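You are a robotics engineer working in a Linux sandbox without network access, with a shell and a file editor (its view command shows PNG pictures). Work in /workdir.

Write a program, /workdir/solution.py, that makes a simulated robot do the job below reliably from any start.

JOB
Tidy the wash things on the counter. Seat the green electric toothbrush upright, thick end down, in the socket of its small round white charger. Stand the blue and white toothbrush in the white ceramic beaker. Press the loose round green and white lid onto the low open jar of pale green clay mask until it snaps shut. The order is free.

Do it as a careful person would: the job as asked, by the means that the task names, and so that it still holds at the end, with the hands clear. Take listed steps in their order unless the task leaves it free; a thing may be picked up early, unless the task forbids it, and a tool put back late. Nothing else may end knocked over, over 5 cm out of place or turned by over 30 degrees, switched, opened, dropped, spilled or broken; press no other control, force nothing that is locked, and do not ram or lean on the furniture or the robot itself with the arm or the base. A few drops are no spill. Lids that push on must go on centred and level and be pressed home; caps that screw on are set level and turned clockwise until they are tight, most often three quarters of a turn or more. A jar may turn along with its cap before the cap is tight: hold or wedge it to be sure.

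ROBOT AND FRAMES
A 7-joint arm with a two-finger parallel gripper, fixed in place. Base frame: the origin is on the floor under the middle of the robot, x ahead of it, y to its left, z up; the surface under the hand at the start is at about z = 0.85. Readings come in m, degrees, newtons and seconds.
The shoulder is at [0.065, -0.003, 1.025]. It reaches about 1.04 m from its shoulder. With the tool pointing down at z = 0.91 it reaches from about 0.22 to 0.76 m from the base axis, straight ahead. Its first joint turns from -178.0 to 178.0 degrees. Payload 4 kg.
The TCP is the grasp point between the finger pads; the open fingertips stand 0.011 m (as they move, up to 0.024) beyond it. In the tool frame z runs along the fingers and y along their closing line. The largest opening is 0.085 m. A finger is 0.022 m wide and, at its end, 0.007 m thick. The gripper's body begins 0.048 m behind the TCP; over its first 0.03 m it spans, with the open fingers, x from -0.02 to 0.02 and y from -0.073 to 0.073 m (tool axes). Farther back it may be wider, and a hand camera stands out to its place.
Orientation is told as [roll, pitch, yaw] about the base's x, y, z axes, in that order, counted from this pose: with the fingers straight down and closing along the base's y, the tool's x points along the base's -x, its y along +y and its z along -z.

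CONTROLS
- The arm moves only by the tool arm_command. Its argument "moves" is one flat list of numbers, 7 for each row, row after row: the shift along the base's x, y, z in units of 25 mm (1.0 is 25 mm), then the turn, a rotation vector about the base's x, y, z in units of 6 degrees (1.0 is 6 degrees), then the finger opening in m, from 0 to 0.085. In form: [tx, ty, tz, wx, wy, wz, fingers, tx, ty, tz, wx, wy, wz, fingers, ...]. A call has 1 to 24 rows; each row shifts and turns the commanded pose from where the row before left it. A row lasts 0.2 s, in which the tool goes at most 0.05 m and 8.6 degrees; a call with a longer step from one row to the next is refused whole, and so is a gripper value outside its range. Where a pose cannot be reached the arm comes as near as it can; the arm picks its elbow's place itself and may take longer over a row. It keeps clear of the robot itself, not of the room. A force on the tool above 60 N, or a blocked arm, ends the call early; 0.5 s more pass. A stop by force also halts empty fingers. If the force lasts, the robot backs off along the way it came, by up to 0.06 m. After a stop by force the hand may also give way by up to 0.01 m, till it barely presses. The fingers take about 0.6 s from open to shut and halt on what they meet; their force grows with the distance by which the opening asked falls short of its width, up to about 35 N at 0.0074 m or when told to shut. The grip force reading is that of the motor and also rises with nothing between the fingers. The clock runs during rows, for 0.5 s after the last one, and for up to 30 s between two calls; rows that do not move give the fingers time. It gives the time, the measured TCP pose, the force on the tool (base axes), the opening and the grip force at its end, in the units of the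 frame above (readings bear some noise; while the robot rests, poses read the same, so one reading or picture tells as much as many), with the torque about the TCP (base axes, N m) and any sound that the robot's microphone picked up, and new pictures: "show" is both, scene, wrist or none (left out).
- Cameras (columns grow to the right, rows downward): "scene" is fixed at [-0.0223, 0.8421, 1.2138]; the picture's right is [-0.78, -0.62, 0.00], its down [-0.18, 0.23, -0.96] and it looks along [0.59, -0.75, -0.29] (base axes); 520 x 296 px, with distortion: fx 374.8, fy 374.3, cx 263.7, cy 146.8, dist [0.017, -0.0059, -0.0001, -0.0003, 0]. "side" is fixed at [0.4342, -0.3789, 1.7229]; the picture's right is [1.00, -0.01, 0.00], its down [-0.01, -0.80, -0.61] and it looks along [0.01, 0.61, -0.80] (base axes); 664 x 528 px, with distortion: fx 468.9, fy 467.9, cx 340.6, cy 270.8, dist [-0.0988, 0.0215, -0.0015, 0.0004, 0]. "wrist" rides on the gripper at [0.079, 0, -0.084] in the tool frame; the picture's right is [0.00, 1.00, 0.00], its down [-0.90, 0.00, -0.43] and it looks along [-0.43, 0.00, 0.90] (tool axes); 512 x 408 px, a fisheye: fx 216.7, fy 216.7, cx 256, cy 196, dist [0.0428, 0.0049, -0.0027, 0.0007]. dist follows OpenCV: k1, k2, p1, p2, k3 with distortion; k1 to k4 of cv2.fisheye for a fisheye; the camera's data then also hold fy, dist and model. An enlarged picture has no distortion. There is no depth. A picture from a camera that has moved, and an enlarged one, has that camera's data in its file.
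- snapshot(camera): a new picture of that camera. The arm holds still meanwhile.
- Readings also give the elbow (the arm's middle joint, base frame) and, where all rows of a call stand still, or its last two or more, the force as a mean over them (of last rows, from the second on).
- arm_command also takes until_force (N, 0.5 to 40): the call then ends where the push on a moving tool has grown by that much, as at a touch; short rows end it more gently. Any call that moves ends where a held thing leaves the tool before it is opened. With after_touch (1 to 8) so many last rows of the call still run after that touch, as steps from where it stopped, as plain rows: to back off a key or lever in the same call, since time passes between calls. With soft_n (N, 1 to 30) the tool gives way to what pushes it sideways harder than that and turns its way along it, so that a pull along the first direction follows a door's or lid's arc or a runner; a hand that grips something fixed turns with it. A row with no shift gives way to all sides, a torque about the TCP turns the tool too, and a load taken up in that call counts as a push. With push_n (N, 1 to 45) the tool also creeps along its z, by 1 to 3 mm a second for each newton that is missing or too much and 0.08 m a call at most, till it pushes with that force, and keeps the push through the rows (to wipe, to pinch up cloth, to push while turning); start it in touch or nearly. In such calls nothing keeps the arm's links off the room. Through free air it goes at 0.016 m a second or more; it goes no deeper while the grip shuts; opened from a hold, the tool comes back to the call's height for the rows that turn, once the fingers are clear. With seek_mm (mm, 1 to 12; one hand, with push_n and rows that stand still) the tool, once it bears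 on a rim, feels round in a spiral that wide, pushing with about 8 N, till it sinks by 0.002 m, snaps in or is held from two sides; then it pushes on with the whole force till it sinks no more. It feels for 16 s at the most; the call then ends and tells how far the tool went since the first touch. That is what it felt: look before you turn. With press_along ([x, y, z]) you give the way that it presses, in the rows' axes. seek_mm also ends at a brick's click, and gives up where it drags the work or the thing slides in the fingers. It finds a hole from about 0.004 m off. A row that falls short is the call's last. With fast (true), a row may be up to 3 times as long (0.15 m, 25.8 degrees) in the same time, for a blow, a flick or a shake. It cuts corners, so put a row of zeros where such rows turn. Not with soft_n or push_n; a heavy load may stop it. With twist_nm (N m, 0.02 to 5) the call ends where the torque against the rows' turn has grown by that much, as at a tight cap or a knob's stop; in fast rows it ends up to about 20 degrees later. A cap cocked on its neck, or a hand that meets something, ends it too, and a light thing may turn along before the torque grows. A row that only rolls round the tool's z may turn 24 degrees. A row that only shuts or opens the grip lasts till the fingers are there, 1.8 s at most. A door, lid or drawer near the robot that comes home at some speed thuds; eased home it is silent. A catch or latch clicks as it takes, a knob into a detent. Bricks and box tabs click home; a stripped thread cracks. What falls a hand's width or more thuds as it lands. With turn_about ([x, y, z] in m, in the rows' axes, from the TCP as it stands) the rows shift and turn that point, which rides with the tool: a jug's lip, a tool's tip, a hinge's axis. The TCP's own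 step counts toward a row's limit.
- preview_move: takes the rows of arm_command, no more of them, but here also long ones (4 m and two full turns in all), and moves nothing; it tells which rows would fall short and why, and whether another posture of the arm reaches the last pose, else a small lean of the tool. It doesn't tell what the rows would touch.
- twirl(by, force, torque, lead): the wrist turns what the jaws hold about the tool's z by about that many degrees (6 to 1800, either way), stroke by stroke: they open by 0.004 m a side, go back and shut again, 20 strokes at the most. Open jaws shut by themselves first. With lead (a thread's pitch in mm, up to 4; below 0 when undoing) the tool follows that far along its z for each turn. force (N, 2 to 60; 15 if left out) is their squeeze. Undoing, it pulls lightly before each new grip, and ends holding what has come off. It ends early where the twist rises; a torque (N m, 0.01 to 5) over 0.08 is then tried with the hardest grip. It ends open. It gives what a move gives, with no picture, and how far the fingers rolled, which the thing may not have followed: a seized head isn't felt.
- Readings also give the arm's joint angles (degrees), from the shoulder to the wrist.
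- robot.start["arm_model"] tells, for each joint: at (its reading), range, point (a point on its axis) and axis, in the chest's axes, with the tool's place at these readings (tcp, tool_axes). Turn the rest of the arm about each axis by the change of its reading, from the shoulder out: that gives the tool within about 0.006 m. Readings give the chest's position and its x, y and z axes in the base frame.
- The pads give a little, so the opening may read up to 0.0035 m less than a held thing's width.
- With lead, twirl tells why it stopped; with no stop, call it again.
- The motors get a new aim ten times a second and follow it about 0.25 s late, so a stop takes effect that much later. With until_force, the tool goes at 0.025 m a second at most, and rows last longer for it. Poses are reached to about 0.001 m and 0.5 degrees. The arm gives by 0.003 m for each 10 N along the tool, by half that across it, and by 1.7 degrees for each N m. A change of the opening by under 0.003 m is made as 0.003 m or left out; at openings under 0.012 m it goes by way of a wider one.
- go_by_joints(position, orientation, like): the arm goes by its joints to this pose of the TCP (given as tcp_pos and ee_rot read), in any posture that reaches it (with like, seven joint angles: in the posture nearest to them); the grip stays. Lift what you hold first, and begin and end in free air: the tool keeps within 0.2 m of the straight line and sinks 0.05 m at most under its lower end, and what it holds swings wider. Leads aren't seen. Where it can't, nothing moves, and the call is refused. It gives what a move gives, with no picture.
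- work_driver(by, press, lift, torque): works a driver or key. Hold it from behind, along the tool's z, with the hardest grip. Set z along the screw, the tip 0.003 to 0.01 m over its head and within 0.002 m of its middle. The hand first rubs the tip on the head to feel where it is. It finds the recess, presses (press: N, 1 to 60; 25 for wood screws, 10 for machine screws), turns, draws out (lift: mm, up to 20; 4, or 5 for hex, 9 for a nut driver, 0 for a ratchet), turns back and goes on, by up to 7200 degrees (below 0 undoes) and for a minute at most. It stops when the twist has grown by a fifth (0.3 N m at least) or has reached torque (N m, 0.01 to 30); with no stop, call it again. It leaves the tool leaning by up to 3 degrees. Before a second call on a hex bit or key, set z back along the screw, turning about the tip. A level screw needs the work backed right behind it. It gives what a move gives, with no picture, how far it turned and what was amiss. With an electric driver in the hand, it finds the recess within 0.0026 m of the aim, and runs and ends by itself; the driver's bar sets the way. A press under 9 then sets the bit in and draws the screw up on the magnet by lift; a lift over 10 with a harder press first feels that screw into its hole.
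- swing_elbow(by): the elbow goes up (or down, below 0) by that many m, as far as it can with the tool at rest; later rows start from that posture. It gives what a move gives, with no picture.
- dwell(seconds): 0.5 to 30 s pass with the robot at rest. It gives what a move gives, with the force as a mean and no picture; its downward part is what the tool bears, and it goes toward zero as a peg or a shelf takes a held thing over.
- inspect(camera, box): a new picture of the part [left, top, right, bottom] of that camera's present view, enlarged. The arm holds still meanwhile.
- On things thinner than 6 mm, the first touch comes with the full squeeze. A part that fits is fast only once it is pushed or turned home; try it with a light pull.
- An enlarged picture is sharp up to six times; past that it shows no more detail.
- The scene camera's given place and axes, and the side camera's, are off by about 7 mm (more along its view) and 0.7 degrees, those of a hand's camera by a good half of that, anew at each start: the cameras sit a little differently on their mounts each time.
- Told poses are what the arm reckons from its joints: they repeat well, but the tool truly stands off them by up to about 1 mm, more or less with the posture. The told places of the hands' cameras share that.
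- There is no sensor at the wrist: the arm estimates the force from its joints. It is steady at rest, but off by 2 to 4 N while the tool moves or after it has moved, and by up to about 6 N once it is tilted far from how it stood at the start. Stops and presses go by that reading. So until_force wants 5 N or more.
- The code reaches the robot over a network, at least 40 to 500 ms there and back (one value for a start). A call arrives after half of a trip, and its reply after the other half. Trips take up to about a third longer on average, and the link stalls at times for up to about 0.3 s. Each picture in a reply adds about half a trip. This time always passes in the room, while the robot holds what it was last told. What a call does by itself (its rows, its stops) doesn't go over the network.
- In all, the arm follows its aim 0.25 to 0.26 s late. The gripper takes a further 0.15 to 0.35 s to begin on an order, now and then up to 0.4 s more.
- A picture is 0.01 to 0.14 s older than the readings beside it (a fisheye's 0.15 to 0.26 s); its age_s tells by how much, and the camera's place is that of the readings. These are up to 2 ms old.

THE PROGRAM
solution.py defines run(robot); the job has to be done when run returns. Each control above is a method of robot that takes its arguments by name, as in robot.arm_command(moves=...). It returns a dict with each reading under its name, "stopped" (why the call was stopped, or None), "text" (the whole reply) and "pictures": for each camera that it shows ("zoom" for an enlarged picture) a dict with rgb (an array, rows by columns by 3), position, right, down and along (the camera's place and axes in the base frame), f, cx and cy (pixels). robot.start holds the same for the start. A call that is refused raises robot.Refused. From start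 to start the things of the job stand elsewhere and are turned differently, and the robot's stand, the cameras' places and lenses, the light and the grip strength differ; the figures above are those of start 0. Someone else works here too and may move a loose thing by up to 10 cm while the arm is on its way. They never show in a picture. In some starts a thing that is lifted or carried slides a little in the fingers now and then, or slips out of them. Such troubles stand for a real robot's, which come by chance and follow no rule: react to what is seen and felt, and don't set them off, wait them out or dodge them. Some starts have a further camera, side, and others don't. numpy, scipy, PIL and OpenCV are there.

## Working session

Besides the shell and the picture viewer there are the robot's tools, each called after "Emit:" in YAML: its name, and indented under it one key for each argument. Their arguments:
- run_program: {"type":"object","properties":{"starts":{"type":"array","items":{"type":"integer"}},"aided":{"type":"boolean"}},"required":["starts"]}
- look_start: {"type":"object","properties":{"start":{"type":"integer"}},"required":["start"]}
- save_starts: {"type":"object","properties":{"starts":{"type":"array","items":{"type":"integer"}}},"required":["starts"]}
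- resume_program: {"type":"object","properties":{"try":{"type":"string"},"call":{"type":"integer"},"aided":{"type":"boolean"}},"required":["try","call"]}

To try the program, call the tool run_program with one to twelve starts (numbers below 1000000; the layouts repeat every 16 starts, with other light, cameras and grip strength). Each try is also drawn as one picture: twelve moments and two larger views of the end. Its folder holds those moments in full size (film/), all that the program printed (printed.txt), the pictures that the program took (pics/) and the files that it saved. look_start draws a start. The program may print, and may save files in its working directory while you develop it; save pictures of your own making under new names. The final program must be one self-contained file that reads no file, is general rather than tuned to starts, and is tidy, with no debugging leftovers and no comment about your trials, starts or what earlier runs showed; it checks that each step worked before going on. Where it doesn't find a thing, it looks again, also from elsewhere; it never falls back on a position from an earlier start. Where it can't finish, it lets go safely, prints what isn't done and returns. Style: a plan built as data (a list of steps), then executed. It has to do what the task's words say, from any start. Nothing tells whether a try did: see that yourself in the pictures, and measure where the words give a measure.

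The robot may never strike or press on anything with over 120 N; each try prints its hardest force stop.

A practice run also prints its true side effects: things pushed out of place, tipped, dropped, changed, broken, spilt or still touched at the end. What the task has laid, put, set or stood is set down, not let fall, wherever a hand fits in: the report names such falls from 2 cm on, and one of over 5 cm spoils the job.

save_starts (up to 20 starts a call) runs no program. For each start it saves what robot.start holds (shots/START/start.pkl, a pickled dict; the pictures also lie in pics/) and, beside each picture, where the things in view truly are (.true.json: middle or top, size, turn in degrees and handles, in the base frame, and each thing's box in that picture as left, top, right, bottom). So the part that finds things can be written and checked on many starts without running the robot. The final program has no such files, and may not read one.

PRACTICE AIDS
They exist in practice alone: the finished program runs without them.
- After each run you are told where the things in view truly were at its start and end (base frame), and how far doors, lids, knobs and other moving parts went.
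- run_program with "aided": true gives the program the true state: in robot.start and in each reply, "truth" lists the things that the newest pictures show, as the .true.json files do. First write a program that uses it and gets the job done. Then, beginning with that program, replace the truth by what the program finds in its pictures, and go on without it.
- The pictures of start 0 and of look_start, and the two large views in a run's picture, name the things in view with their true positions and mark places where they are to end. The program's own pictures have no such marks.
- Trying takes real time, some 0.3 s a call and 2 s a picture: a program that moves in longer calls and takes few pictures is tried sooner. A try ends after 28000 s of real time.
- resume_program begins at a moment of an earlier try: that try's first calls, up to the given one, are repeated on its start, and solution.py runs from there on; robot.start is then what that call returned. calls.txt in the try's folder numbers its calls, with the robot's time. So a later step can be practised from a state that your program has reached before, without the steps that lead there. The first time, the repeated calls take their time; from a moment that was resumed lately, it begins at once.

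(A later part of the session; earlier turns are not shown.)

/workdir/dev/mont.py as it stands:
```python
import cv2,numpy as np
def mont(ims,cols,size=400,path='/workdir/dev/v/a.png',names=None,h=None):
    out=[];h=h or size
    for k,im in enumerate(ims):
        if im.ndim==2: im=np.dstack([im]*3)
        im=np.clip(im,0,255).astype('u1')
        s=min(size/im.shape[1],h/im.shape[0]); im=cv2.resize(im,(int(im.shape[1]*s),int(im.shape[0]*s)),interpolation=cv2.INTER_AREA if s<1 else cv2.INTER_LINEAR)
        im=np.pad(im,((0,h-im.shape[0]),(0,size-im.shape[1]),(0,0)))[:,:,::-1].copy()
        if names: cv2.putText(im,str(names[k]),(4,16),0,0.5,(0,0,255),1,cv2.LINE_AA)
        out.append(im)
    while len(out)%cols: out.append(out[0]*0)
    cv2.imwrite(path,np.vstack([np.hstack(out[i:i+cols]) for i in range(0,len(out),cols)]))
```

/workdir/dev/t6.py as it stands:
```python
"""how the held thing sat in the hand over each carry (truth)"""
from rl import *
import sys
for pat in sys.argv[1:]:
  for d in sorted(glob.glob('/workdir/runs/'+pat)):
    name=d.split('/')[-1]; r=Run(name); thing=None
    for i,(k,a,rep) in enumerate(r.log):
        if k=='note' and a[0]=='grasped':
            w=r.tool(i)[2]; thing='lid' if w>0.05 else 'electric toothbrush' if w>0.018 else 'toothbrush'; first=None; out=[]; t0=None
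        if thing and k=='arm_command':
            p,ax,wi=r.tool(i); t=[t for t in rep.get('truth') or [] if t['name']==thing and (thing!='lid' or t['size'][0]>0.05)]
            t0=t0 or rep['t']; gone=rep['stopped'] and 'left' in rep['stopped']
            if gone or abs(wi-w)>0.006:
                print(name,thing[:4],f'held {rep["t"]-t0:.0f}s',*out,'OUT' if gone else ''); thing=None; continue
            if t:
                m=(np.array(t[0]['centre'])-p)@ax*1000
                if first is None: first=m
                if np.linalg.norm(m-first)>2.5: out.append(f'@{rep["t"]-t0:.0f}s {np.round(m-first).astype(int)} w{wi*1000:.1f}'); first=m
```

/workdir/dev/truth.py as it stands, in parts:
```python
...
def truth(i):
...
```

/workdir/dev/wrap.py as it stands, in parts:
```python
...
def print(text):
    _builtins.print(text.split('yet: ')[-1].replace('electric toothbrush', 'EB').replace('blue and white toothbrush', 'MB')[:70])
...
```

```bash
cd /workdir/dev; cat src/f_job.py src/g_steps.py
```

```text
# ------------------------------------------------------------------------------------- seeing and moving

# Viewpoints: depth behind the counter's edge, way to the left along it, height over it, gaze to the left, lean.
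TOURS = ([(0.10, -0.10, 0.27, 75, 15), (0.16, 0.00, 0.27, 10, 25), (0.34, -0.05, 0.29, 5, 35),
          (0.34, -0.30, 0.29, 10, 35), (0.14, -0.50, 0.25, -60, 20), (0.14, -0.40, 0.25, 60, 10),
          (0.14, -0.20, 0.25, -90, 15)],
         [(0.22, -0.15, 0.31, -40, 20), (0.20, -0.42, 0.31, -110, 10), (0.28, -0.45, 0.31, -10, 30),
          (0.42, -0.18, 0.32, -10, 35), (0.36, 0.10, 0.32, 10, 30), (0.18, 0.15, 0.31, 60, 15)])
ELBOW_ROOM = 0.025      # clearance beyond which more is no better


class Job:
    """The arm, and what is known of the counter and of the thing in the hand."""

    def __init__(self, robot):
        self.robot, self.arm = robot, Arm(robot)
        self.mount, self.counter = None, COUNTER_Z
        self.clutter = None
        self.poses = {}             # where things were last seen
        self.ever_seen = set()
        self.lost_at = {}           # where to search for those that went missing
        self.settled = set()        # things whose chore is done
        self.held = None            # the thing in the hand,
        self.in_hand = None         # its pose in the tool frame,
        self.taken_from = None      # and where it lay
        pictures = robot.start["pictures"]
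        views = {camera: View(pictures[camera]) for camera in ("wrist", "scene")}
        views["wrist"].hide_gripper(self.arm.place, self.arm.axes, self.arm.width, 0.004)
        self.inward, self.edge = find_counter(views.values(), self.counter)

    def on_counter(self, depth, left, height):
        return (heading(self.inward) * (self.edge + depth) + heading(self.inward + 90) * left
                + UP * (self.counter + height))

    def develop(self, picture, wide=None):
        view = View(picture)
        if self.mount is not None:
            view.remount(self.mount)
        view.hide_gripper(self.arm.place, self.arm.axes, self.arm.width, 0.001 if wide else 0.004)
        view.balance(wide)
        return view

    def photo(self):
        return self.develop(self.robot.snapshot(camera="wrist")["pictures"]["wrist"])

    def close_up(self, wide, points):
        """An enlarged picture of the part of the wide view that holds the points."""
        size = np.array(wide.clear.shape[::-1])
        pixels = wide.pixels(points)
        low = np.clip(pixels.min(axis=0), [56, 0], size - [96, 40])
        high = np.clip(pixels.max(axis=0), low + 40, size - [56, 0])
        reply = self.robot.inspect(camera="wrist", box=[int(value) for value in (*low, *high)])
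        return self.develop(reply["pictures"]["zoom"], wide)

    def go_near(self, place, axes):
        """Go to a viewpoint; a picture from short of it will do as well."""
        try:
            if self.clutter:
                self.travel([[(place, axes)]])
            elif self.arm.unfolded:
                self.arm.follow(self.arm.arc(place, axes))
            else:
                self.arm.unfold(place, axes)
        except Setback as setback:
            print(f"Looking from short of a viewpoint: {setback}.")
        self.arm.rest()

    def survey(self, tour):
        """Look over the counter, and note the things and the clutter on it."""
        views = []
        for depth, left, height, gaze, lean in tour:
            self.go_near(self.on_counter(depth, left, height), tool_axes(self.inward + gaze + 180, lean))
            views.append(self.photo())
        middle = self.on_counter(0.33, np.mean([viewpoint[1] for viewpoint in tour]), 0)
        if self.mount is None:
            self.mount, self.counter = calibrate(views, Grid(middle, 0.5, 0.0015))
            self.inward, self.edge = find_counter(views, self.counter)
        grid = Grid(middle, 0.65, 0.0025)
        for thing in LIKENESS:
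            if thing not in self.settled:
                score, pose = thing.find(views, grid, self.counter)
                note("survey", thing.name, round(float(score), 2), pose)  # DEV
                self.poses.pop(thing, None)
                if score > LIKENESS[thing]:
                    self.poses[thing] = pose
        if self.clutter is None or set(self.poses) - self.ever_seen:
            inside = grid.points(0) @ heading(self.inward) > self.edge + 0.06
            self.clutter = Clutter(views, grid, self.counter, inside, self.poses)
        self.ever_seen |= set(self.poses)

    def search(self, thing):
        """Look for the thing from three sides of the place where it was lost."""
        spot = at_height(self.lost_at.pop(thing), self.counter)
        views = []
        for side in (-50, 0, 50):
            gaze = bearing(spot) + side
            self.go_near(*self.above(spot - 0.06 * heading(gaze), tool_axes(gaze + 180, 25), 0.2))
            views.append(self.photo())
        score, pose = thing.find(views, Grid(spot, 0.3, 0.002), self.counter)
        note("search", thing.name, round(float(score), 2), pose)  # DEV
        if score > LIKENESS[thing]:
            self.poses[thing] = pose

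    def lose(self, thing, pose, why):
        """Forget where the thing is, but for a place to search."""
        self.poses.pop(thing, None)
        self.lost_at[thing] = thing.extent(pose).mean(axis=0)
        return Setback(f"the {thing.name} {why}")

    def sight(self, thing):
        """Measure the thing anew from here; tell whether it is still about where it was last seen."""
        last = self.poses[thing]
        wide = self.photo()
        grid = Grid(thing.extent(last).mean(axis=0), 0.22, 0.002)
        score, rough = thing.find([wide], grid, last.place[2] - thing.height)
        note("sight", thing.name, round(float(score), 2), rough)  # DEV
        if score < 0.75 * LIKENESS[thing]:
            raise self.lose(thing, last, "is not where it was")
        stayed = rough.gap(last) < 0.02
        pose = thing.measure(self.close_up(wide, thing.extent(rough)), rough) if stayed else rough
        note("measured", thing.name, pose)  # DEV
        if pose is None:
            raise self.lose(thing, rough, "cannot be made out from close by")
        self.poses[thing] = pose
        return stayed

    def check_hold(self):
        """Measure how the held thing sits in the fingers."""
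        thing, tool = self.held, (self.arm.place, self.arm.axes)
        if self.arm.width < 0.0015:
            raise Setback(f"the {thing.name} has slipped out")
        last, pads = self.in_hand, UP * (fingertip(self.arm.width) - 0.008)

        def bounds(pose):
            """The pads keep it square between them; it can only slide or pivot."""
            now = pose.into(*tool)
            strayed = np.cross(pads - now.place, now.axis) - np.cross(pads - last.place, last.axis)
            return np.r_[now.axis[1] / 0.03, strayed / thing.play, (now.axis - last.axis) / 0.15]

        guess = last.out_of(*tool)
        pose = fit_pose(thing, [self.close_up(self.photo(), thing.extent(guess))], guess, bounds)
        if pose is None:
            raise Setback(f"the {thing.name} does not sit right in the fingers")
        self.in_hand = pose.into(*tool)
        note("held", thing.name, self.in_hand, "middle", pose.at(getattr(thing, "length", -0.0095) / 2), pose.axis)  # DEV

    def room(self, poses, opening=None, but=(), wary=False):
        """The clearance of the hand, and of what it holds, at each of these tool poses."""
        points = box_points(gripper_boxes(opening or self.arm.width) + WRIST_BOXES, 0.012)
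        if self.held:
            points = np.r_[points, self.held.body(self.in_hand)]
        things = {thing: pose for thing, pose in self.poses.items() if thing not in but}
        return np.array([self.clutter.room(place + points @ axes.T, things, wary) for place, axes in poses])

    def travel(self, approaches):
        """Go to the first pose of the first approach (a list of tool poses) that the arm gets through."""
        arm, shares = self.arm, np.linspace(0, 1, 19)[1:]
        self.rise_clear()
        arm.lift_elbow()
        for last_try in (False, True):
            for approach in approaches[:10]:
                def cost(arch):
                    room = self.room(map(arm.arc(*approach[0], arch), shares), wary=True)
                    return np.maximum(ELBOW_ROOM - room, 0).sum() + 0.1 * arch

                arch = min((0.0, 0.03, 0.06, 0.10, 0.15), key=cost)
                path = arm.arc(*approach[0], arch)
                if arm.would_pass([*map(path, shares), *approach[1:]]):
                    note("travel arch", arch, "room", (self.room(map(path, shares), wary=True) * 1000).astype(int))  # DEV
                    arm.follow(path)
                    return approach
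            if approaches and not last_try:
                home = at_height(arm.shoulder + 0.42 * heading(self.inward), self.counter + 0.3), tool_axes(self.inward + 180, 0)
                arm.line(at_height(arm.place - 0.3 * (arm.place - home[0]), home[0][2]), exact=False)
                arm.unfold(*home)
        raise Setback("the arm finds no way there")

    def rise_clear(self):
        """Go straight up till the hand, and what it holds, is clear of the things about it."""
        poses = [self.above(self.arm.place, self.arm.axes, rise) for rise in np.arange(0, 0.13, 0.02)]
        clear = np.minimum(self.room(poses, wary=True), 0.8 * ELBOW_ROOM).argmax()
        if clear:
            self.arm.line(*poses[clear], exact=False)

    def ranked(self, options, opening=None, but=()):
        """The approaches within reach, best first by clearance; an option is (approach, its drawback in metres)."""
        rated = [(min(*self.room(approach, opening, but), ELBOW_ROOM) - drawback, approach)
                 for approach, drawback in options if all(self.arm.can_reach(*pose) for pose in approach)]
        note("ranked", np.sort([r for r, _ in rated])[::-1][:6])  # DEV
        return [approach for _, approach in sorted(rated, key=lambda entry: -entry[0])]

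    def above(self, place, axes, height):
        """The tool pose so much higher, drawn in toward the base as far as the arm's reach needs."""
        inward = -heading(bearing(place - self.arm.shoulder))
        places = [place + UP * height + inward * pull for pull in np.arange(0, 0.1, 0.005)]
        return next((higher for higher in places if self.arm.can_reach(higher, axes)), places[0]), axes

    def holding_at(self, pose, axes=None):
        """The tool pose, turned least from these axes, that gives the held thing this pose."""
        axes = self.arm.axes if axes is None else axes
        axes = turn(turn_onto(axes @ self.in_hand.axis, pose.axis)) @ axes
        return pose.place - axes @ self.in_hand.place, axes

    def held_pose(self):
        return self.in_hand.out_of(self.arm.place, self.arm.axes)

    def let_go(self, gap):
        self.poses[self.held] = self.held_pose()
        self.held = None
        self.arm.grip(min(self.arm.width + gap, WIDE))

    def put_back(self):
        """Lay the held thing down where it was taken from."""
        arm = self.arm
        place, axes = self.holding_at(*self.taken_from)
        self.travel([[self.above(place, axes, 0.10)]])
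        arm.line(place + UP * 0.03, axes)
        arm.feel(-UP * 0.03)
        self.let_go(0.02)

    def recover(self):
        """Get the hand empty and clear."""
        arm = self.arm
        arm.rest()
        if self.held and arm.width < 0.0015:
            self.lost_at[self.held], self.held = arm.place, None
        if self.held:
            self.rise_to(0.25)
            self.put_back()
        self.rise_to(0.17)
        arm.grip(WIDE)

    def rise_to(self, height):
        rise = min(self.counter + height - self.arm.place[2], 0.12)
        if rise > 0.005:
            self.arm.line(*self.above(self.arm.place, self.arm.axes, rise), exact=False)


# --------------------------------------------------------------------------------------------- the steps

SOCKET_DEPTH, BEAKER_DEPTH = 0.027, 0.098
LID_SHUT_HEIGHT = 0.053


@dataclass(frozen=True)
class BrushGrip:
    """The hand leans over the brush's head, so that it still points downward once the brush is upright."""
    lengths: tuple      # where the pads may close, best first
    leans: tuple        # best first
    width: float
    opening: float
    gap: float          # between fingertips and counter
    probe: float = 0.0  # how much lower the fingertips first feel for the counter

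    def choices(self):
        return [((length, lean), 0.004 * self.lengths.index(length) + 0.002 * self.leans.index(lean))
                for length in self.lengths for lean in self.leans]

    def tool_pose(self, job, pose, choice):
        length, lean = choice
        height = job.counter + self.gap + fingertip_depth(self.width, lean)
        place = at_height(pose.at(length + 0.014 * np.sin(np.radians(lean))), height)
        return place, tool_axes(bearing(pose.axis), lean)


@dataclass(frozen=True)
class LidGrip:
    """The pads close on the lid's rim; the hand leans outward only where the arm would not reach otherwise."""
    width: float
    opening: float
    gap: float
    probe = 0.0

    def choices(self):
        return ([((yaw, 0), abs(yaw - 180) * 2e-5) for yaw in range(30, 331, 15)]
                + [((yaw, lean), 0.0008 * lean) for yaw in range(135, 226, 15) for lean in (10, 20, 30)])

    def tool_pose(self, job, pose, choice):
        yaw, lean = choice
        axes = tool_axes(bearing(pose.place) + yaw, lean)
        place = at_height(pose.place - 0.008 * axes[:, 2], job.counter + self.gap + fingertip_depth(self.width, lean))
        return place, axes


GRIPS = {ELECTRIC: BrushGrip(lengths=(0.131,), leans=(45, 38, 30, 22, 14), width=0.024, opening=0.048, gap=0.003),
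         MANUAL: BrushGrip(lengths=(0.130, 0.122), leans=(25, 20, 15, 8, 0), width=0.007, opening=0.026, gap=0.001, probe=0.010),
         LID: LidGrip(width=0.072, opening=WIDE, gap=0.0015)}


def locate(job, *things):
    """Survey the counter, again and from elsewhere if need be, till all these things are known."""
    for thing in things:
        if thing not in job.poses and thing in job.lost_at:
            job.search(thing)
    for tour in TOURS:
        if any(thing not in job.poses for thing in things):
            job.survey(tour)
    for thing in things:
        if thing not in job.poses:
            raise Impasse(f"the {thing.name} is nowhere to be seen")


def pick_up(job, thing):
    arm, grip = job.arm, GRIPS[thing]
    options, choices = [], {}
    for choice, drawback in grip.choices():
        pose = grip.tool_pose(job, job.poses[thing], choice)
        approach = [job.above(*pose, 0.10), job.above(*pose, 0.035), pose]
        options.append((approach, drawback))
        choices[id(approach)] = choice
    choice = choices[id(job.travel(job.ranked(options, grip.opening, but=[thing])))]
    note("choice", choice)  # DEV
    arm.opening = grip.opening
    for height in (0.035, 0.02):
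        if not job.sight(thing):
            raise job.lose(thing, job.poses[thing], "lies elsewhere now")
        place, axes = grip.tool_pose(job, job.poses[thing], choice)
        arm.line(*job.above(place, axes, height))
    if arm.feel(place - UP * grip.probe - arm.place):
        note("touched", arm.place[2] - place[2])  # DEV
        if arm.place[2] > place[2] + 0.003:
            raise job.lose(thing, job.poses[thing], "is in the way of the fingers")
        place = at_height(place, arm.place[2] + 0.0012)
    if grip.probe or arm.place[2] < place[2] - 0.001:
        arm.line(place, axes)
    arm.grip(0.0)
    if abs(arm.width - grip.width) > 0.0045:
        arm.grip(grip.opening)
        raise Setback(f"the fingers did not close on the {thing.name}")
    lay = job.poses.pop(thing)
    job.held, job.in_hand, job.taken_from = thing, lay.into(arm.place, arm.axes), (lay, arm.axes)
    note("grasped", job.in_hand)  # DEV
    arm.line(*job.above(arm.place, arm.axes, 0.07), speed=0.1)
    job.check_hold()


def bring_over(job, cup, options):
    """Carry the held thing to a lookout by the cup, following the cup if it turns out to stand elsewhere."""
    for _ in range(4):
        approach = job.travel(job.ranked(options(job.poses[cup].place), but=[cup]))
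        if job.sight(cup):
            return approach
    raise Setback(f"the {cup.name} does not stay in one place")


def upright_axes(job, yaw, lean):
    """The axis of the held brush, leaning away from the hand, and the tool's axes that go with it."""
    axis = turn(heading(yaw + 90) * lean) @ UP
    return axis, job.holding_at(Pose(np.zeros(3), axis), tool_axes(yaw, -45))[1]


def reach_drawback(job, yaw, pose):
    """Reaching in squarely from the counter's front, with little rolling of the wrist, is best."""
    return 6e-5 * abs(wrap(yaw - job.inward)) + 1e-5 * abs(job.arm.posture(*pose)[2] - job.arm.roll)


def reach_yaws(place):
    """Straight outward the wrist is at its end stop, so the hand comes in from one side or the other."""
    return [bearing(place) + side * angle for side in (1, -1) for angle in (20, 30, 40, 50, 60)]


def carry_to_charger(job):
    def options(rim):
        for yaw in reach_yaws(rim):
            axis, axes = upright_axes(job, yaw, 0)
            feet = (rim + UP * 0.085 - 0.03 * heading(yaw), rim + UP * 0.035, rim - UP * SOCKET_DEPTH)
            approach = [job.holding_at(Pose(foot, axis), axes) for foot in feet]
            yield approach, reach_drawback(job, yaw, approach[0])

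    bring_over(job, CHARGER, options)


def seat_in_charger(job):
    arm = job.arm
    for nudge in (0.0, 0.0, 0.003, -0.003):
        for height in (0.035, 0.008):
            job.check_hold()
            aim = job.poses[CHARGER].place + nudge * heading(bearing(arm.axes[:, 2]))
            arm.line(*job.holding_at(Pose(aim + UP * height, UP)), speed=0.08)
            if height > 0.02 and not job.sight(CHARGER):
                carry_to_charger(job)
        touched = arm.feel(-UP * (0.008 + SOCKET_DEPTH + 0.015))
        note("seated at", job.held_pose())  # DEV
        if touched and abs(job.held_pose().place[2] - aim[2] + SOCKET_DEPTH) < 0.007:
            job.let_go(0.025)
            return
        arm.line(arm.place + UP * (aim[2] + 0.03 - job.held_pose().place[2]), speed=0.08)
    raise Setback("the electric toothbrush does not go into the socket")


BRUSH_LEAN = 14


def beaker_path(job, rim, yaw):
    """Tool poses with the brush's foot over the beaker and on the middle of its floor, leaning toward the far rim."""
    axis, axes = upright_axes(job, yaw, BRUSH_LEAN)
    return [job.holding_at(Pose(rim + UP * height, axis), axes) for height in (0.025, 0.002 - BEAKER_DEPTH)]


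def carry_to_beaker(job):
    def options(rim):
        for yaw in reach_yaws(rim):
            path = beaker_path(job, rim, yaw)
            lookout = path[0][0] - 0.06 * heading(yaw) + UP * 0.01, path[0][1]
            yield [lookout, *path], reach_drawback(job, yaw, lookout)

    bring_over(job, BEAKER, options)


def stand_in_beaker(job):
    arm = job.arm
    job.check_hold()
    over, down = beaker_path(job, job.poses[BEAKER].place, bearing(-arm.axes[:, 0]))
    arm.line(*over, speed=0.08)
    arm.feel(down[0] - arm.place, step=0.005)
    if arm.place[2] > down[0][2] + 0.015:
        raise Setback("the toothbrush does not reach the beaker's floor")
    job.let_go(0.025)


def draw_back(job):
    """Take the open fingers off a standing brush, along their own length."""
    arm = job.arm
    arm.line(arm.place - 0.07 * arm.axes[:, 2], speed=0.08)
    arm.opening = WIDE
    arm.line(arm.place - 0.03 * arm.axes[:, 2] + UP * 0.06)


def check_charger(job):
    rim = job.poses[CHARGER].place
    seated = Pose(rim - UP * SOCKET_DEPTH, UP)
    view = job.close_up(job.photo(), ELECTRIC.extent(seated))
    pose = ELECTRIC.fit(view, seated, lambda pose: (pose.place - seated.place) / [0.001, 0.001, 0.0002])
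    note("standing", pose)  # DEV
    if pose is None or np.linalg.norm(pose.place - seated.place) > 0.012 or angle_between(pose.axis, UP) > 15:
        raise job.lose(ELECTRIC, seated, "is not seen upright in the charger")
    job.poses[ELECTRIC] = pose
    job.settled |= {ELECTRIC, CHARGER}


def check_beaker(job):
    rim = job.poses[BEAKER].place
    grid = Grid(rim, BEAKER.inner, 0.001)
    view = job.photo()
    blue = view.sample(view.colour("blue"), grid.points(rim[2])) > 0.5
    area = blue[np.linalg.norm(grid.xy - rim[:2], axis=2) < BEAKER.inner].sum() * grid.step ** 2
    note("blue area mm2", area * 1e6)  # DEV
    if area < 0.008 ** 2:
        raise job.lose(MANUAL, job.poses[MANUAL], "is not seen in the beaker")
    job.settled |= {MANUAL, BEAKER}


def carry_to_jar(job):
    def options(rim):
        for yaw in range(30, 331, 15):
            on_top = job.holding_at(Pose(rim + UP * LID.height, UP), tool_axes(bearing(rim) + yaw, 0))
            place, axes = on_top
            lookout = job.above(place - 0.05 * heading(bearing(axes[:, 0])), axes, 0.04)
            yield [lookout, job.above(place, axes, 0.01), on_top], 3e-5 * abs(yaw - 180 - job.arm.roll)

    bring_over(job, JAR, options)


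def set_lid_on(job):
    arm = job.arm
    rim = job.poses[JAR].place
    for height in (0.015, 0.005):
        job.check_hold()
        arm.line(*job.holding_at(Pose(rim + UP * (LID.height + height), UP)), speed=0.08)
    if not arm.feel(-UP * 0.024, step=0.0015):
        raise Setback("the lid did not meet the jar")
    note("lid on at", job.held_pose())  # DEV
    job.let_go(0.02)
    arm.line(*job.above(arm.place, arm.axes, 0.035), speed=0.08)


def lid_on_jar(job):
    """The lid's pose as it lies on the jar."""
    guess = job.poses.pop(LID)
    pose = LID.fit(job.close_up(job.photo(), LID.extent(guess)), guess, lambda pose: pose.axis[:2] / 0.3)
    note("lid on jar", pose, job.poses[JAR].place)  # DEV
    if pose is None or pose.place[2] < job.counter + JAR.height:
        raise Setback("the lid is not seen on the jar")
    job.poses[LID] = pose
    return pose


def press_lid(job):
    arm = job.arm
    top = lid_on_jar(job).place
    arm.grip(0.0)
    arm.line(top + UP * 0.004 - fingertip(0) * arm.axes[:, 2], speed=0.08)
    arm.feel(-UP * 0.014, step=0.0015)
    for force in (20, 32, 45):
        arm.push(force)
        if any("snap" in sound for sound in arm.sounds):
            break
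    arm.ease_off()


def check_lid(job):
    job.arm.opening = WIDE
    job.arm.line(*job.above(job.arm.place, job.arm.axes, 0.02))
    lid_on_jar(job)
    job.settled |= {LID, JAR}


# ---------------------------------------------------------------------------------------------- the plan

PLAN = [
    ("seat the electric toothbrush in its charger", [
        (locate, ELECTRIC, CHARGER), (pick_up, ELECTRIC), (carry_to_charger,), (seat_in_charger,), (draw_back,),
        (check_charger,)]),
    ("stand the toothbrush in the beaker", [
        (locate, MANUAL, BEAKER), (pick_up, MANUAL), (carry_to_beaker,), (stand_in_beaker,), (draw_back,),
        (check_beaker,)]),
    ("press the lid onto the jar", [
        (locate, LID, JAR), (pick_up, LID), (carry_to_jar,), (set_lid_on,), (press_lid,), (check_lid,)]),
]
ATTEMPTS = 6


def clear_hand(job):
    for _ in range(3):
        try:
            return job.recover()
        except (Setback, job.robot.Refused) as setback:
            print(f"Could not clear the hand yet: {setback}.")
            note("RECOVER FAILED", setback)  # DEV


def do_chore(job, chore, steps):
    for _ in range(ATTEMPTS):
        try:
            for step, *arguments in steps:
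                note("STEP", step.__name__)  # DEV
                step(job, *arguments)
            return True
        except (Setback, job.robot.Refused) as setback:
            print(f"Could not {chore} yet: {setback}.")
            note("SETBACK", setback)  # DEV
            clear_hand(job)
            if isinstance(setback, Impasse):
                break
    return False


def run(robot):
    job = Job(robot)
    undone = [chore for chore, steps in PLAN if not do_chore(job, chore, steps)]
    clear_hand(job)
    print("Not done: " + "; ".join(undone) if undone else "All done.")
```

```bash
cd /workdir/dev; cat build.sh wrap.py st.sh tr.sh rl.py t5.py t7.py; ls /workdir /workdir/runs* | head -60
```

```text
#!/bin/bash
cd /workdir; cat dev/src/*.py > dev/sol.py
if [ "$1" = final ]; then grep -v '# DEV$' dev/sol.py > solution.py; elif [ -n "$1" ]; then cat dev/sol.py "$@" > solution.py; fi


import pickle as _pickle, time as _time, builtins as _builtins, traceback as _traceback
_LOG = []
_TRACE = open('trace.txt', 'w')
_NAMES = ('electric toothbrush', 'toothbrush', 'clay mask jar', 'charging cup', 'brush mug', 'lid')
def print(text):
    _builtins.print(text.split('yet: ')[-1].replace('electric toothbrush', 'EB').replace('blue and white toothbrush', 'MB')[:70])
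def note(*a):
    with np.printoptions(precision=4, suppress=True, linewidth=200):
        _builtins.print('#', *a, file=_TRACE, flush=True)
    _LOG.append(('note', [(x.place, x.axis) if isinstance(x, Pose) else x if isinstance(x, (str, float, int, np.ndarray)) else str(x) for x in a], None))
class _Spy:
    def __init__(self, robot):
        self._r = robot; self.start = robot.start; self.Refused = robot.Refused; self.seen = {}
        _LOG.append(('start', {}, dict(robot.start)))
    def __getattr__(self, name):
        def call(**kw):
            try:
                r = getattr(self._r, name)(**kw)
            except self.Refused as e:
                note('REFUSED', name, e); raise
            _LOG.append((name, kw, dict(r)))
            opts = {k: v for k, v in kw.items() if k != 'moves' and name != 'go_by_joints'}
            text = ' '.join(l for l in r['text'].split('\n') if not l.startswith(('chest', 'elbow', 'joints allow', 'torque', 'mean force')))
            for a, b in (('tcp_pos: ', ''), ('ee_rot: ', ''), ('grip_width:', 'w'), ('grip_force:', 'g'), ('joint angles:', 'q'), ('force:', 'F'), (', ', ' ')): text = text.replace(a, b)
            _builtins.print(len(_LOG) - 1, name[:4], len(kw.get('moves', [])) // 7, opts or '', text[:420], file=_TRACE, flush=True)
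            for t in r.get('truth') or []:
                if t['name'] in _NAMES and (t['name'] != 'lid' or t['size'][0] > 0.05):
                    now = (t.get('centre', t.get('top')), t.get('yaw'), t.get('tilt'))
                    if self.seen.get(t['name']) != now:
                        self.seen[t['name']] = now
                        _builtins.print('   TRUE', t['name'], *now, file=_TRACE, flush=True)
                elif t['name'] in ('tumbler', 'hair dryer', 'guest tray', 'mouthwash bottle', 'nail brush') or 'bottle' in t['name']:
                    known = self.seen.setdefault('other ' + t['name'], [])
                    gaps = [np.linalg.norm(np.subtract(t['centre'], k)) for k in known]
                    if not gaps or (min(gaps) > 0.06 and t['name'] == 'tumbler' and len(known) < 2): known.append(t['centre'])
                    elif min(gaps) > 0.0018:
                        known[int(np.argmin(gaps))] = t['centre']
                        _builtins.print('   NUDGED', t['name'], t['centre'], round(min(gaps), 3), file=_TRACE, flush=True)
            r = dict(r); r.pop('truth', None)
            return r
        return call
_run = run
def run(robot):
    try:
        _run(_Spy(robot))
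    finally:
        _pickle.dump([e for e in _LOG if e[0] != 'note' or True], open('calls.pkl', 'wb'))
#!/bin/bash
for d in "$@"; do echo -n "$d: "; grep -n "STEP\|SETBACK\|REFUSED\|RECOVER\|NUDGED" /workdir/runs/$d/trace.txt | sed 's/# STEP //; s/# SETBACK/!!/' | sed "s,electric toothbrush,EB,; s,blue and white toothbrush,MB," | tr '\n' ';' | cut -c1-1500; echo; done
#!/bin/bash
# tr.sh run from to [width]
sed -n "$2,$3p" /workdir/runs/$1/trace.txt | grep -v " snap 0\| prev [0-9]*  every\| insp 0" | sed 's/Pose(place=array(//; s/axis=array(//; s/  */ /g; s/, / /g; s/\[ /[/g; s/the force on the tool changed.*/TOUCH/; s/ q \[[^]]*\]//; s/ g [0-9.]*//; s/ arm_//' | cut -c1-${4:-190}
"""replay helpers"""
import pickle, glob, numpy as np, builtins, sys, cv2
sys.path.insert(0,'/workdir/dev')
builtins.note=lambda *a: None
import sol
from sol import *
from mont import mont
def loud():
    def note(*a):
        with np.printoptions(precision=4, suppress=True, linewidth=200): print('#',*a)
    builtins.note=note
def quiet(): builtins.note=lambda *a: None
class Run:
    def __init__(s, name):
        s.dir=sorted(glob.glob(f'/workdir/runs/{name}'))[-1]
        s.log=pickle.load(open(s.dir+'/calls.pkl','rb'))
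        c=[e[1] for e in s.log if e[0]=='note' and e[1][0]=='calib']
        g=c[-1][2]/[1e3,1e3,1e3,1,1,1,1e3]; s.mount=g[:6]; s.counter=0.85+g[6]
    def tool(s,i):
        while not (s.log[i][2] and 'tcp_pos' in s.log[i][2]): i-=1
        r=s.log[i][2]
        return np.array(r['tcp_pos']), Rotation.from_euler('xyz',r['ee_rot'],degrees=True).as_matrix()@TOOL_DOWN, r['grip_width']
    def view(s,i):
        pics=s.log[i][2]['pictures']; zoom='zoom' in pics
        v=View(pics['zoom' if zoom else 'wrist']); v.remount(s.mount)
        p,a,w=s.tool(i); v.hide_gripper(p,a,w,0.001 if zoom else 0.004)
        wide=None
        if zoom:
            j=i
            while s.log[j][0]!='snapshot': j-=1
            wide=s.view(j)
        v.balance(wide); return v
    def raw(s,i):
        pics=s.log[i][2]['pictures']; return list(pics.values())[0]['rgb']
    def truth(s,i,name):
        while i>=0:
            for t in (s.log[i][2] or {}).get('truth') or []:
                if t['name']==name and (name!='lid' or t['size'][0]>0.05): return t
            i-=1
def gray(m): return np.dstack([np.clip(np.asarray(m,float)*255,0,255).astype(np.uint8)]*3)
from rl import *
import sys
def survey_views(r,k=0):
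    ends=[i for i,e in enumerate(r.log) if e[0]=='note' and e[1][0]=='survey' and r.log[i-1][0]!='note' or (e[0]=='note' and e[1][0]=='survey' and r.log[i-1][1][0]!='survey')]
    e=ends[k]; s=e
    while s>0 and not (r.log[s][0]=='note' and s<e and r.log[s][1][0] in('STEP','survey','search')): s-=1
    views=[r.view(i) for i in range(s,e) if r.log[i][0]=='snapshot']
    poses={}
    while r.log[e][0]=='note' and r.log[e][1][0]=='survey':
        a=r.log[e][1]
        if a[2]>0.45: poses[[t for t in THINGS if t.name==a[1]][0]]=Pose(*a[3])
        e+=1
    return views,poses
def all_truth(r,upto=30):
    out={}
    for e in r.log[:upto]:
        for t in (e[2] or {}).get('truth') or []:
            if 'centre' in t: out.setdefault((t['name'],round(t['centre'][0],2),round(t['centre'][1],2)),t)
    return list(out.values())
if __name__=='__main__':
    ims=[]
    for arg in sys.argv[1:]:
        name,k=arg.split(':'); r=Run(name); views,poses=survey_views(r,int(k))
        inward,edge=find_counter(survey_views(r,0)[0],r.counter)
        mid=heading(inward)*(edge+0.33)+heading(inward+90)*-0.2
        grid=Grid(mid,0.45,0.0025); inside=grid.points(0)@heading(inward)>edge+0.06
        c=Clutter(views,grid,r.counter,inside,poses)
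        im=np.dstack([pooled(views,grid,r.counter,lambda v:v.sample(v.rgb[...,ch].copy(),grid.points(r.counter))) for ch in range(3)]).astype(np.float32)
        im=np.clip(im,0,255).astype('u1').copy()
        for d,col in zip(c.distances,((0,0,255),(255,0,0))):
            cs,_=cv2.findContours((d<0).astype('u1'),cv2.RETR_LIST,cv2.CHAIN_APPROX_NONE); cv2.drawContours(im,cs,-1,col,1)
        for t in all_truth(r):
            if t['name']=='tumbler' or 'bottle' in t['name']:
                cc=grid.cell(t['centre']); cv2.circle(im,(int(cc[1]),int(cc[0])),int(t['size'][0]/2/grid.step),(0,255,0),1)
        ims.append(im[::-1,::-1])
    mont(ims,min(len(ims),3),1380//max(2,min(len(ims),3)))
"""re-run logged searches against the truth"""
from rl import *
import sys,time
TN={LID:'lid',ELECTRIC:'electric toothbrush',MANUAL:'toothbrush'}
for pat in sys.argv[1:]:
  for d in sorted(glob.glob('/workdir/runs/'+pat)):
    name=d.split('/')[-1]; r=Run(name)
    for i,(k,a,rep) in enumerate(r.log):
        if k=='note' and a[0]=='search':
            thing=[t for t in LIKENESS if t.name==a[1]][0]
            if thing not in TN: continue
            s=i-1
            while not (r.log[s][0]=='note' and r.log[s][1][0] in('STEP','search','survey')): s-=1
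            views=[r.view(j) for j in range(s,i) if r.log[j][0]=='snapshot']
            t=r.truth(i,TN[thing]); out=[]; builtins.note=lambda *a: out.append(a)
            t0=time.time(); p=thing.search(views,np.array(t['centre'])+[.03,.03,0],r.counter); t0=time.time()-t0
            c=[(round(float(o[1].fit),2),round(float(o[3]),2),round(float(o[5]),2)) for o in out if o[0]=='candidate']
            print(name,i,thing.name[:4],f'{t0:.1f}s',t['centre'],t['yaw'],t['tilt'],'->',p and (np.round((p.at(getattr(thing,'length',-.0095)/2)-t['centre'])*1000,1),round(bearing(p.axis)),round(angle_between(p.axis,UP))),c,[float(o[3]) for o in out if o[0]=='fit'])
/workdir:
dev
pics
runs
shots
solution.py
start0

/workdir/runs:
002_start0
003_start13
004_start20
004_start21
004_start23
004_start27
005_start0
006_start0
007_start0
007_start13
007_start5
008_start0
008_start13
008_start5
008_start9
```

View /workdir/start0/pics/000_side.png

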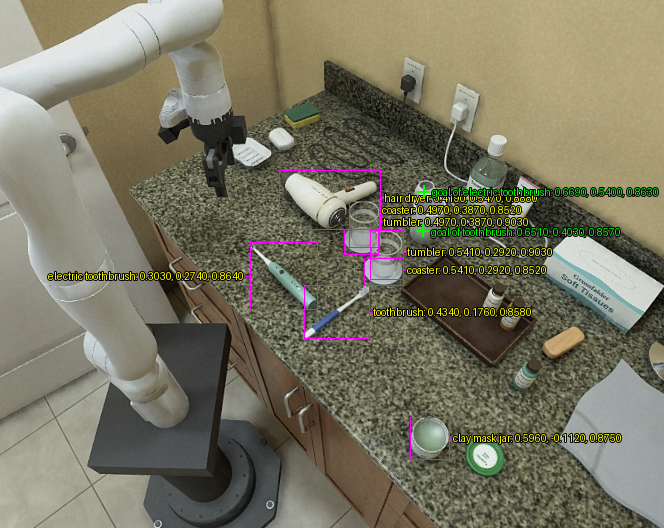

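```bash
cd /workdir/dev; cat data.py truth.py | head -60; ls ../shots | tr '\n' ' '; ls ../shots/0 ../shots/0/pics
```

```text
import sol,pickle,numpy as np
from sol import *
from truth import truth
from mont import mont
np.set_printoptions(precision=3,suppress=True,linewidth=200)
sol.note=print
def views_of(n):
    L=pickle.load(open(f'../runs/004_start{n}/log.pkl','rb'));V=[]
    for pic,p,R,w,_ in L['shots']:
        v=View(pic);v.hide(p+box_points(gripper_boxes(w),0.005)@R.T);v.balance();V.append(v)
    return L,V
import json,numpy as np,pickle
def truth(i):
    i%=16
    T={}
    for c in ['scene','side','wrist']:
        for t in json.load(open(f'/workdir/shots/{i}/pics/000_{c}.true.json'))['things']:
            if t['name']=='lid' and t['size'][0]<0.05: continue
            T[t['name']]=t
    e=np.array(T['electric toothbrush']['centre']);c=np.array(T['charging cup']['top'])
    a=np.radians(T['charging cup']['yaw']-90)
    u=np.array([np.cos(a),np.sin(a),0]);v=np.array([-np.sin(a),np.cos(a),0])
    lid=np.array(T['lid']['centre']) if 'lid' in T else e+0.018*u-0.574*v
    return dict(u=u,v=v,a=np.degrees(a),ebrush=e,charger=c,lid=lid,jar=np.array(T['clay mask jar']['centre']),beaker=np.array(T['brush mug']['top']),brush=np.array(T['toothbrush']['centre']),brush_yaw=T['toothbrush']['yaw'])
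0 1 10 11 12 13 14 15 2 3 4 5 6 7 8 9 ../shots/0:
pics
start.pkl

../shots/0/pics:
000_scene.json
000_scene.png
000_scene.true.json
000_side.json
000_side.png
000_side.true.json
000_wrist.json
000_wrist.png
000_wrist.true.json
```

```bash
cd /workdir/dev; sed -i 's/in THINGS/in LIKENESS/' t5.py; ./build.sh; python t5.py 008_start0:0 008_start5:0 008_start9:0 008_start13:0 2>&1 | tail -3
```

```text
(no output)
```

View /workdir/dev/v/a.png

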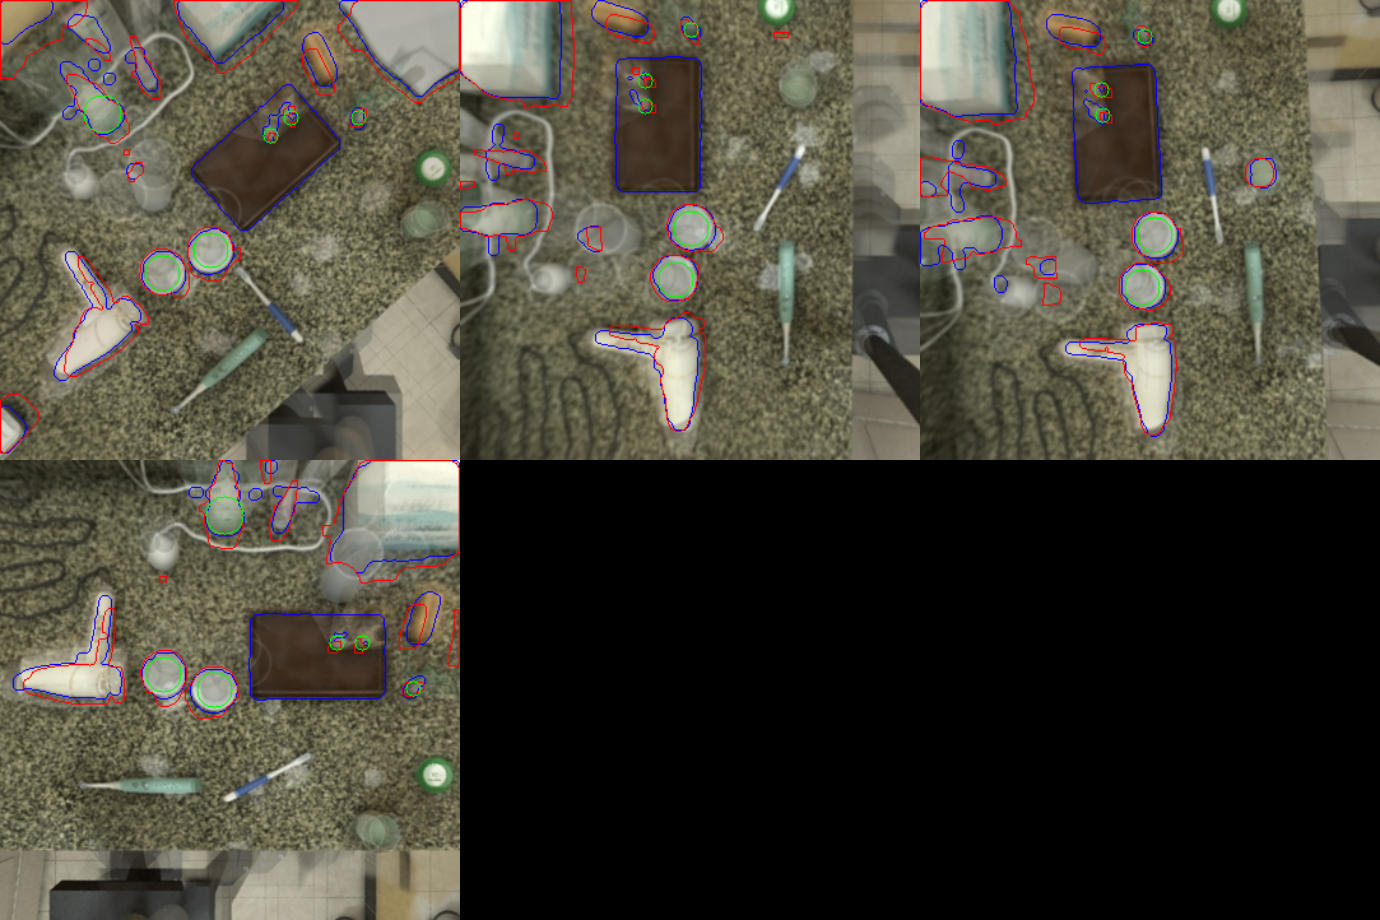

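```bash
cd /workdir/dev; cat > t8.py <<'E'
import json,numpy as np
from truth import truth
for i in range(16):
    T={}
    for c in ['scene','side','wrist']:
        try: th=json.load(open(f'/workdir/shots/{i}/pics/000_{c}.true.json'))['things']
        except Exception: continue
        for t in th:
            if t['name']=='lid' and t['size'][0]<0.05: continue
            T[t['name']]=t
    d=truth(i);u,v=d['u'],d['v']
    def f(n):
        if n not in T: return '-'
        t=T[n];p=np.array(t.get('centre',t.get('top')));return f"({p@u:.2f},{p@v:.2f})"+(f"y{(t['yaw']-d['a']+180)%360-180:.0f}" if 'tooth' in n else '')+f"r{np.hypot(*p[:2]):.2f}"
    print(i,f"a{d['a']:.0f}",*[k+f(n) for k,n in (('E','electric toothbrush'),('M','toothbrush'),('C','charging cup'),('B','brush mug'),('J','clay mask jar'),('L','lid'))])
i=0
T=[]
for c in ['scene','side','wrist']:
    T+=json.load(open(f'/workdir/shots/{i}/pics/000_{c}.true.json'))['things']
d=truth(0);u,v=d['u'],d['v'];seen=set()
for t in T:
    p=np.array(t.get('centre',t.get('top',[0,0,0])));k=(t['name'],round(p[0],2))
    if k in seen: continue
    seen.add(k);print(t['name'],f"({p@u:.2f},{p@v:.2f},{p[2]:.3f})",t.get('size'),end='; ')
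E
python t8.py
```

```text
0 a42 E(0.41,0.00)y-180r0.41 M(0.44,-0.16)y0r0.47 C(0.86,-0.05)r0.86 B(0.75,-0.14)r0.77 J(0.37,-0.48)r0.61 L-
1 a43 E(0.42,-0.05)y-180r0.43 M(0.40,-0.27)y-14r0.48 C(0.87,-0.09)r0.88 B(0.78,-0.19)r0.81 J(0.35,-0.40)r0.53 L-
2 a6 E(0.35,-0.02)y-180r0.35 M(0.39,-0.37)y26r0.54 C(0.80,-0.07)r0.80 B(0.75,-0.40)r0.85 J(0.31,-0.51)r0.59 L-
3 a52 E(0.43,-0.06)y-180r0.44 M(0.44,-0.27)y-7r0.51 C(0.88,-0.10)r0.89 B(0.76,-0.16)r0.77 J(0.54,-0.39)r0.67 L-
4 a39 E(0.42,0.00)y-180r0.42 M(0.55,-0.34)y94r0.65 C(0.87,-0.04)r0.87 B(0.82,-0.27)r0.86 J(0.44,-0.40)r0.59 L-
5 a90 E(0.37,-0.06)y-180r0.37 M(0.38,-0.28)y60r0.48 C(0.82,-0.10)r0.83 B(0.69,-0.19)r0.71 J(0.35,-0.47)r0.58 L-
6 a43 E(0.43,-0.00)y-180r0.43 M(0.34,-0.37)y86r0.50 C(0.88,-0.05)r0.88 B(0.76,-0.08)r0.76 J(0.46,-0.42)r0.63 L-
7 a3 E(0.38,0.01)y-180r0.38 M(0.32,-0.26)y-25r0.41 C(0.83,-0.03)r0.83 B(0.72,-0.12)r0.73 J(0.29,-0.67)r0.73 L(0.40,-0.57)r0.69
8 a46 E(0.42,-0.02)y-180r0.42 M(0.34,-0.39)y85r0.52 C(0.87,-0.06)r0.87 B(0.81,-0.16)r0.83 J(0.44,-0.45)r0.63 L-
9 a-267 E(0.38,-0.04)y-180r0.38 M(0.45,-0.25)y97r0.51 C(0.83,-0.08)r0.83 B(0.72,-0.13)r0.73 J(0.35,-0.29)r0.46 L(0.40,-0.61)r0.73
10 a38 E(0.44,-0.03)y-180r0.44 M(0.49,-0.24)y0r0.55 C(0.89,-0.07)r0.89 B(0.79,-0.17)r0.81 J(0.41,-0.38)r0.56 L-
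11 a6 E(0.38,0.01)y-180r0.38 M(0.47,-0.48)y-97r0.67 C(0.83,-0.04)r0.83 B(0.72,-0.03)r0.72 J(0.34,-0.43)r0.55 L(0.40,-0.56)r0.69
12 a40 E(0.43,-0.04)y-180r0.43 M(0.37,-0.29)y-158r0.47 C(0.88,-0.08)r0.88 B(0.83,-0.30)r0.88 J(0.55,-0.39)r0.67 L(0.44,-0.61)r0.76
13 a0 E(0.42,-0.03)y-180r0.42 M(0.44,-0.27)y-62r0.52 C(0.87,-0.07)r0.87 B(0.81,-0.41)r0.91 J(0.34,-0.47)r0.59 L-
14 a0 E(0.37,-0.06)y-180r0.38 M(0.39,-0.30)y-107r0.49 C(0.82,-0.11)r0.83 B(0.70,-0.16)r0.72 J(0.47,-0.41)r0.62 L-
15 a45 E(0.39,-0.06)y-180r0.39 M(0.45,-0.35)y100r0.57 C(0.84,-0.11)r0.85 B(0.80,-0.28)r0.85 J(0.32,-0.55)r0.63 L(0.41,-0.64)r0.76
electric toothbrush (0.41,0.00,0.864) [0.028, 0.028, 0.228]; charging cup (0.86,-0.05,0.863) [0.034, 0.034]; toothbrush (0.44,-0.16,0.858) [0.19, 0.015, 0.017]; brush mug (0.75,-0.14,0.857) [0.048, 0.048]; clay mask jar (0.37,-0.48,0.875) [0.064, 0.064, 0.049]; hair dryer (0.68,0.13,0.888) [0.193, 0.216, 0.084]; tumbler (0.63,-0.04,0.903) [0.07, 0.068, 0.095]; hair dryer switch (0.69,0.07,0.904) None; tumbler (0.60,-0.15,0.903) [0.07, 0.068, 0.095]; coaster (0.63,-0.04,0.852) [0.09, 0.09, 0.005]; coaster (0.60,-0.15,0.852) [0.09, 0.09, 0.005]; 
```

```bash
cd /workdir/dev; grep -h "prev.*fall short" ../runs/008_*/trace.txt | cut -c1-260 | awk 'NR%3==1' | head -12; grep -h REFUSED ../runs/008_*/trace.txt | cut -c1-250 | head -3; python t6.py '00[78]_*' | cut -c1-220 | head -30
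```

```text
224 prev 20  would fall short: row 6 7 8 9 10 11 12 (row 6: joint 4 at its end (1 is at the shoulder); short by 0.009 m and 2.0 degrees; another posture of the arm reaches the last pose)
227 prev 20  would fall short: row 6 7 8 9 10 11 12 (row 6: joint 4 at its end (1 is at the shoulder); short by 0.009 m and 3.0 degrees; another posture of the arm reaches the last pose)
230 prev 20  would fall short: row 6 7 8 9 10 11 12 (row 6: joint 4 at its end (1 is at the shoulder); short by 0.009 m and 1.0 degrees; another posture of the arm reaches the last pose)
233 prev 20  would fall short: row 6 7 8 9 10 11 12 (row 6: joint 4 at its end (1 is at the shoulder); short by 0.005 m and 2.0 degrees; another posture of the arm reaches the last pose)
75 prev 20  would fall short: row 10 11 12 13 14 15 16 17 18 19 20 (row 10: the arm would meet the robot's body; short by 0.004 m and 3.0 degrees; another posture of the arm reaches the last pose)
211 prev 20  would fall short: row 9 10 11 12 13 14 (row 9: joint 4 at its end (1 is at the shoulder); short by 0.011 m and 1.0 degrees; another posture of the arm reaches the last pose)
214 prev 20  would fall short: row 9 10 11 12 13 14 (row 9: joint 4 at its end (1 is at the shoulder); short by 0.021 m and 4.0 degrees; another posture of the arm reaches the last pose)
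217 prev 20  would fall short: row 9 10 11 12 13 14 (row 9: joint 4 at its end (1 is at the shoulder); short by 0.011 m and 1.0 degrees; another posture of the arm reaches the last pose)
362 prev 20  would fall short: row 10 11 12 13 14 15 16 17 18 19 20 (row 10: joint 1 at its end (1 is at the shoulder); short by 0.014 m and 4.0 degrees; another posture of the arm reaches the last pose)
365 prev 20  would fall short: row 10 11 12 13 14 15 16 17 18 19 20 (row 10: joint 1 at its end (1 is at the shoulder); short by 0.014 m and 5.0 degrees; another posture of the arm reaches the last pose)
368 prev 20  would fall short: row 10 11 12 13 14 15 16 17 18 19 20 (row 10: joint 1 at its end (1 is at the shoulder); short by 0.014 m and 2.0 degrees; another posture of the arm reaches the last pose)
371 prev 20  would fall short: row 10 11 12 13 14 15 16 17 18 19 20 (row 10: joint 1 at its end (1 is at the shoulder); short by 0.014 m and 7.0 degrees; another posture of the arm reaches the last pose)
# REFUSED go_by_joints it found no way there; nothing moved
# REFUSED go_by_joints it found no way there; nothing moved
007_start0 lid held 18s 
007_start0 elec held 28s 
007_start0 toot held 23s 
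007_start13 lid held 12s 
007_start13 elec held 2s OUT
007_start13 elec held 16s @5s [3 0 2] w26.1 
007_start5 lid held 12s 
007_start5 lid held 12s 
007_start5 lid held 12s 
007_start5 lid held 13s 
007_start5 elec held 18s @16s [-1  2  2] w26.2 
007_start5 toot held 0s OUT
007_start5 toot held 19s 
008_start0 elec held 24s 
008_start0 toot held 22s 
008_start0 toot held 23s 
008_start0 toot held 22s 
008_start0 toot held 22s 
008_start0 toot held 22s 
008_start0 toot held 22s 
008_start0 lid held 19s 
008_start13 elec held 16s 
008_start13 toot held 0s OUT
008_start13 toot held 4s OUT
008_start13 lid held 13s @12s [-1  0 -5] w70.6 
008_start5 elec held 19s 
008_start5 toot held 15s 
008_start5 lid held 16s 
008_start9 elec held 5s OUT
008_start9 elec held 23s 
```

```bash
cd /workdir/dev; grep -h "lid on jar\|# rim\|blue area\|# standing\|# seated" ../runs/008_*/trace.txt | sed 's/Pose(place=array(//; s/axis=array(//; s/  */ /g; s/, / /g' | cut -c1-150 | head -50; grep -h "# survey" ../runs/008_*/trace.txt | sed 's/Pose.*//' | tr '\n' ' ' | sed 's/# survey//g; s/toothbrush//g'
```

```text
# rim charger 0.74
# rim charger 0.54
# seated at [0.6691 0.5406 0.8651]) [ 0.001  -0.0112 0.9999]))
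# standing [0.6673 0.5386 0.8645]) [-0.0299 -0.0533 0.9981]))
# rim jar 0.95
# lid on jar [ 0.5966 -0.1135 0.9045]) [-0.0021 -0.0027 1. ])) [ 0.5961 -0.1134 0.9005]
# lid on jar [ 0.5966 -0.1133 0.9036]) [-0.0007 -0.0039 1. ])) [ 0.5961 -0.1134 0.9005]
# rim charger 0.75
# rim charger 0.54
# seated at [ 0.8743 -0.0679 0.8647]) [-0.0098 -0.0041 0.9999]))
# standing [ 0.8718 -0.0683 0.8638]) [-0.0069 0.002  1. ]))
# rim jar 0.92
# lid on jar [ 0.3437 -0.4764 0.9032]) [0.0036 0.0008 1. ])) [ 0.3432 -0.4762 0.8998]
# lid on jar [ 0.3435 -0.4765 0.9024]) [-0.0039 0.0011 1. ])) [ 0.3432 -0.4762 0.8998]
# rim charger 0.71
# rim charger 0.6
# seated at [0.1052 0.8211 0.863 ]) [ 0.0011 -0.0059 1. ]))
# standing [0.1055 0.8202 0.8615]) [ 0.0081 -0.0254 0.9996]))
# rim beaker 0.77
# blue area mm2 516.0
# rim jar 0.94
# lid on jar [0.4703 0.3445 0.9021]) [ 0.0005 -0.0001 1. ])) [0.4704 0.3442 0.8975]
# lid on jar [0.4704 0.3447 0.901 ]) [0.0001 0.001  1. ])) [0.4704 0.3442 0.8975]
# rim charger 0.76
# rim charger 0.58
# seated at [0.0358 0.8296 0.8643]) [ 0.0003 -0.0065 1. ]))
# standing [0.0363 0.8287 0.8627]) [ 0.0006 -0.0121 0.9999]))
# rim beaker 0.65
# blue area mm2 338.0
 electric  0.87   blue and white  0.87   charger 0.89   beaker 0.95   jar 0.61   lid 0.81   electric  0.91   blue and white  0.87   charger 1.0   beaker 0.91   jar 0.53   lid 0.86   electric  0.85   blue and white  0.9   charger 0.91   beaker 0.96   jar 0.59   lid 0.82   electric  0.7   blue and white  0.85   charger 0.8   beaker 0.97   jar 0.43   lid 0.73   jar 0.52   lid 0.6   jar 0.45   lid 0.59   jar 0.48   lid 0.59  
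```

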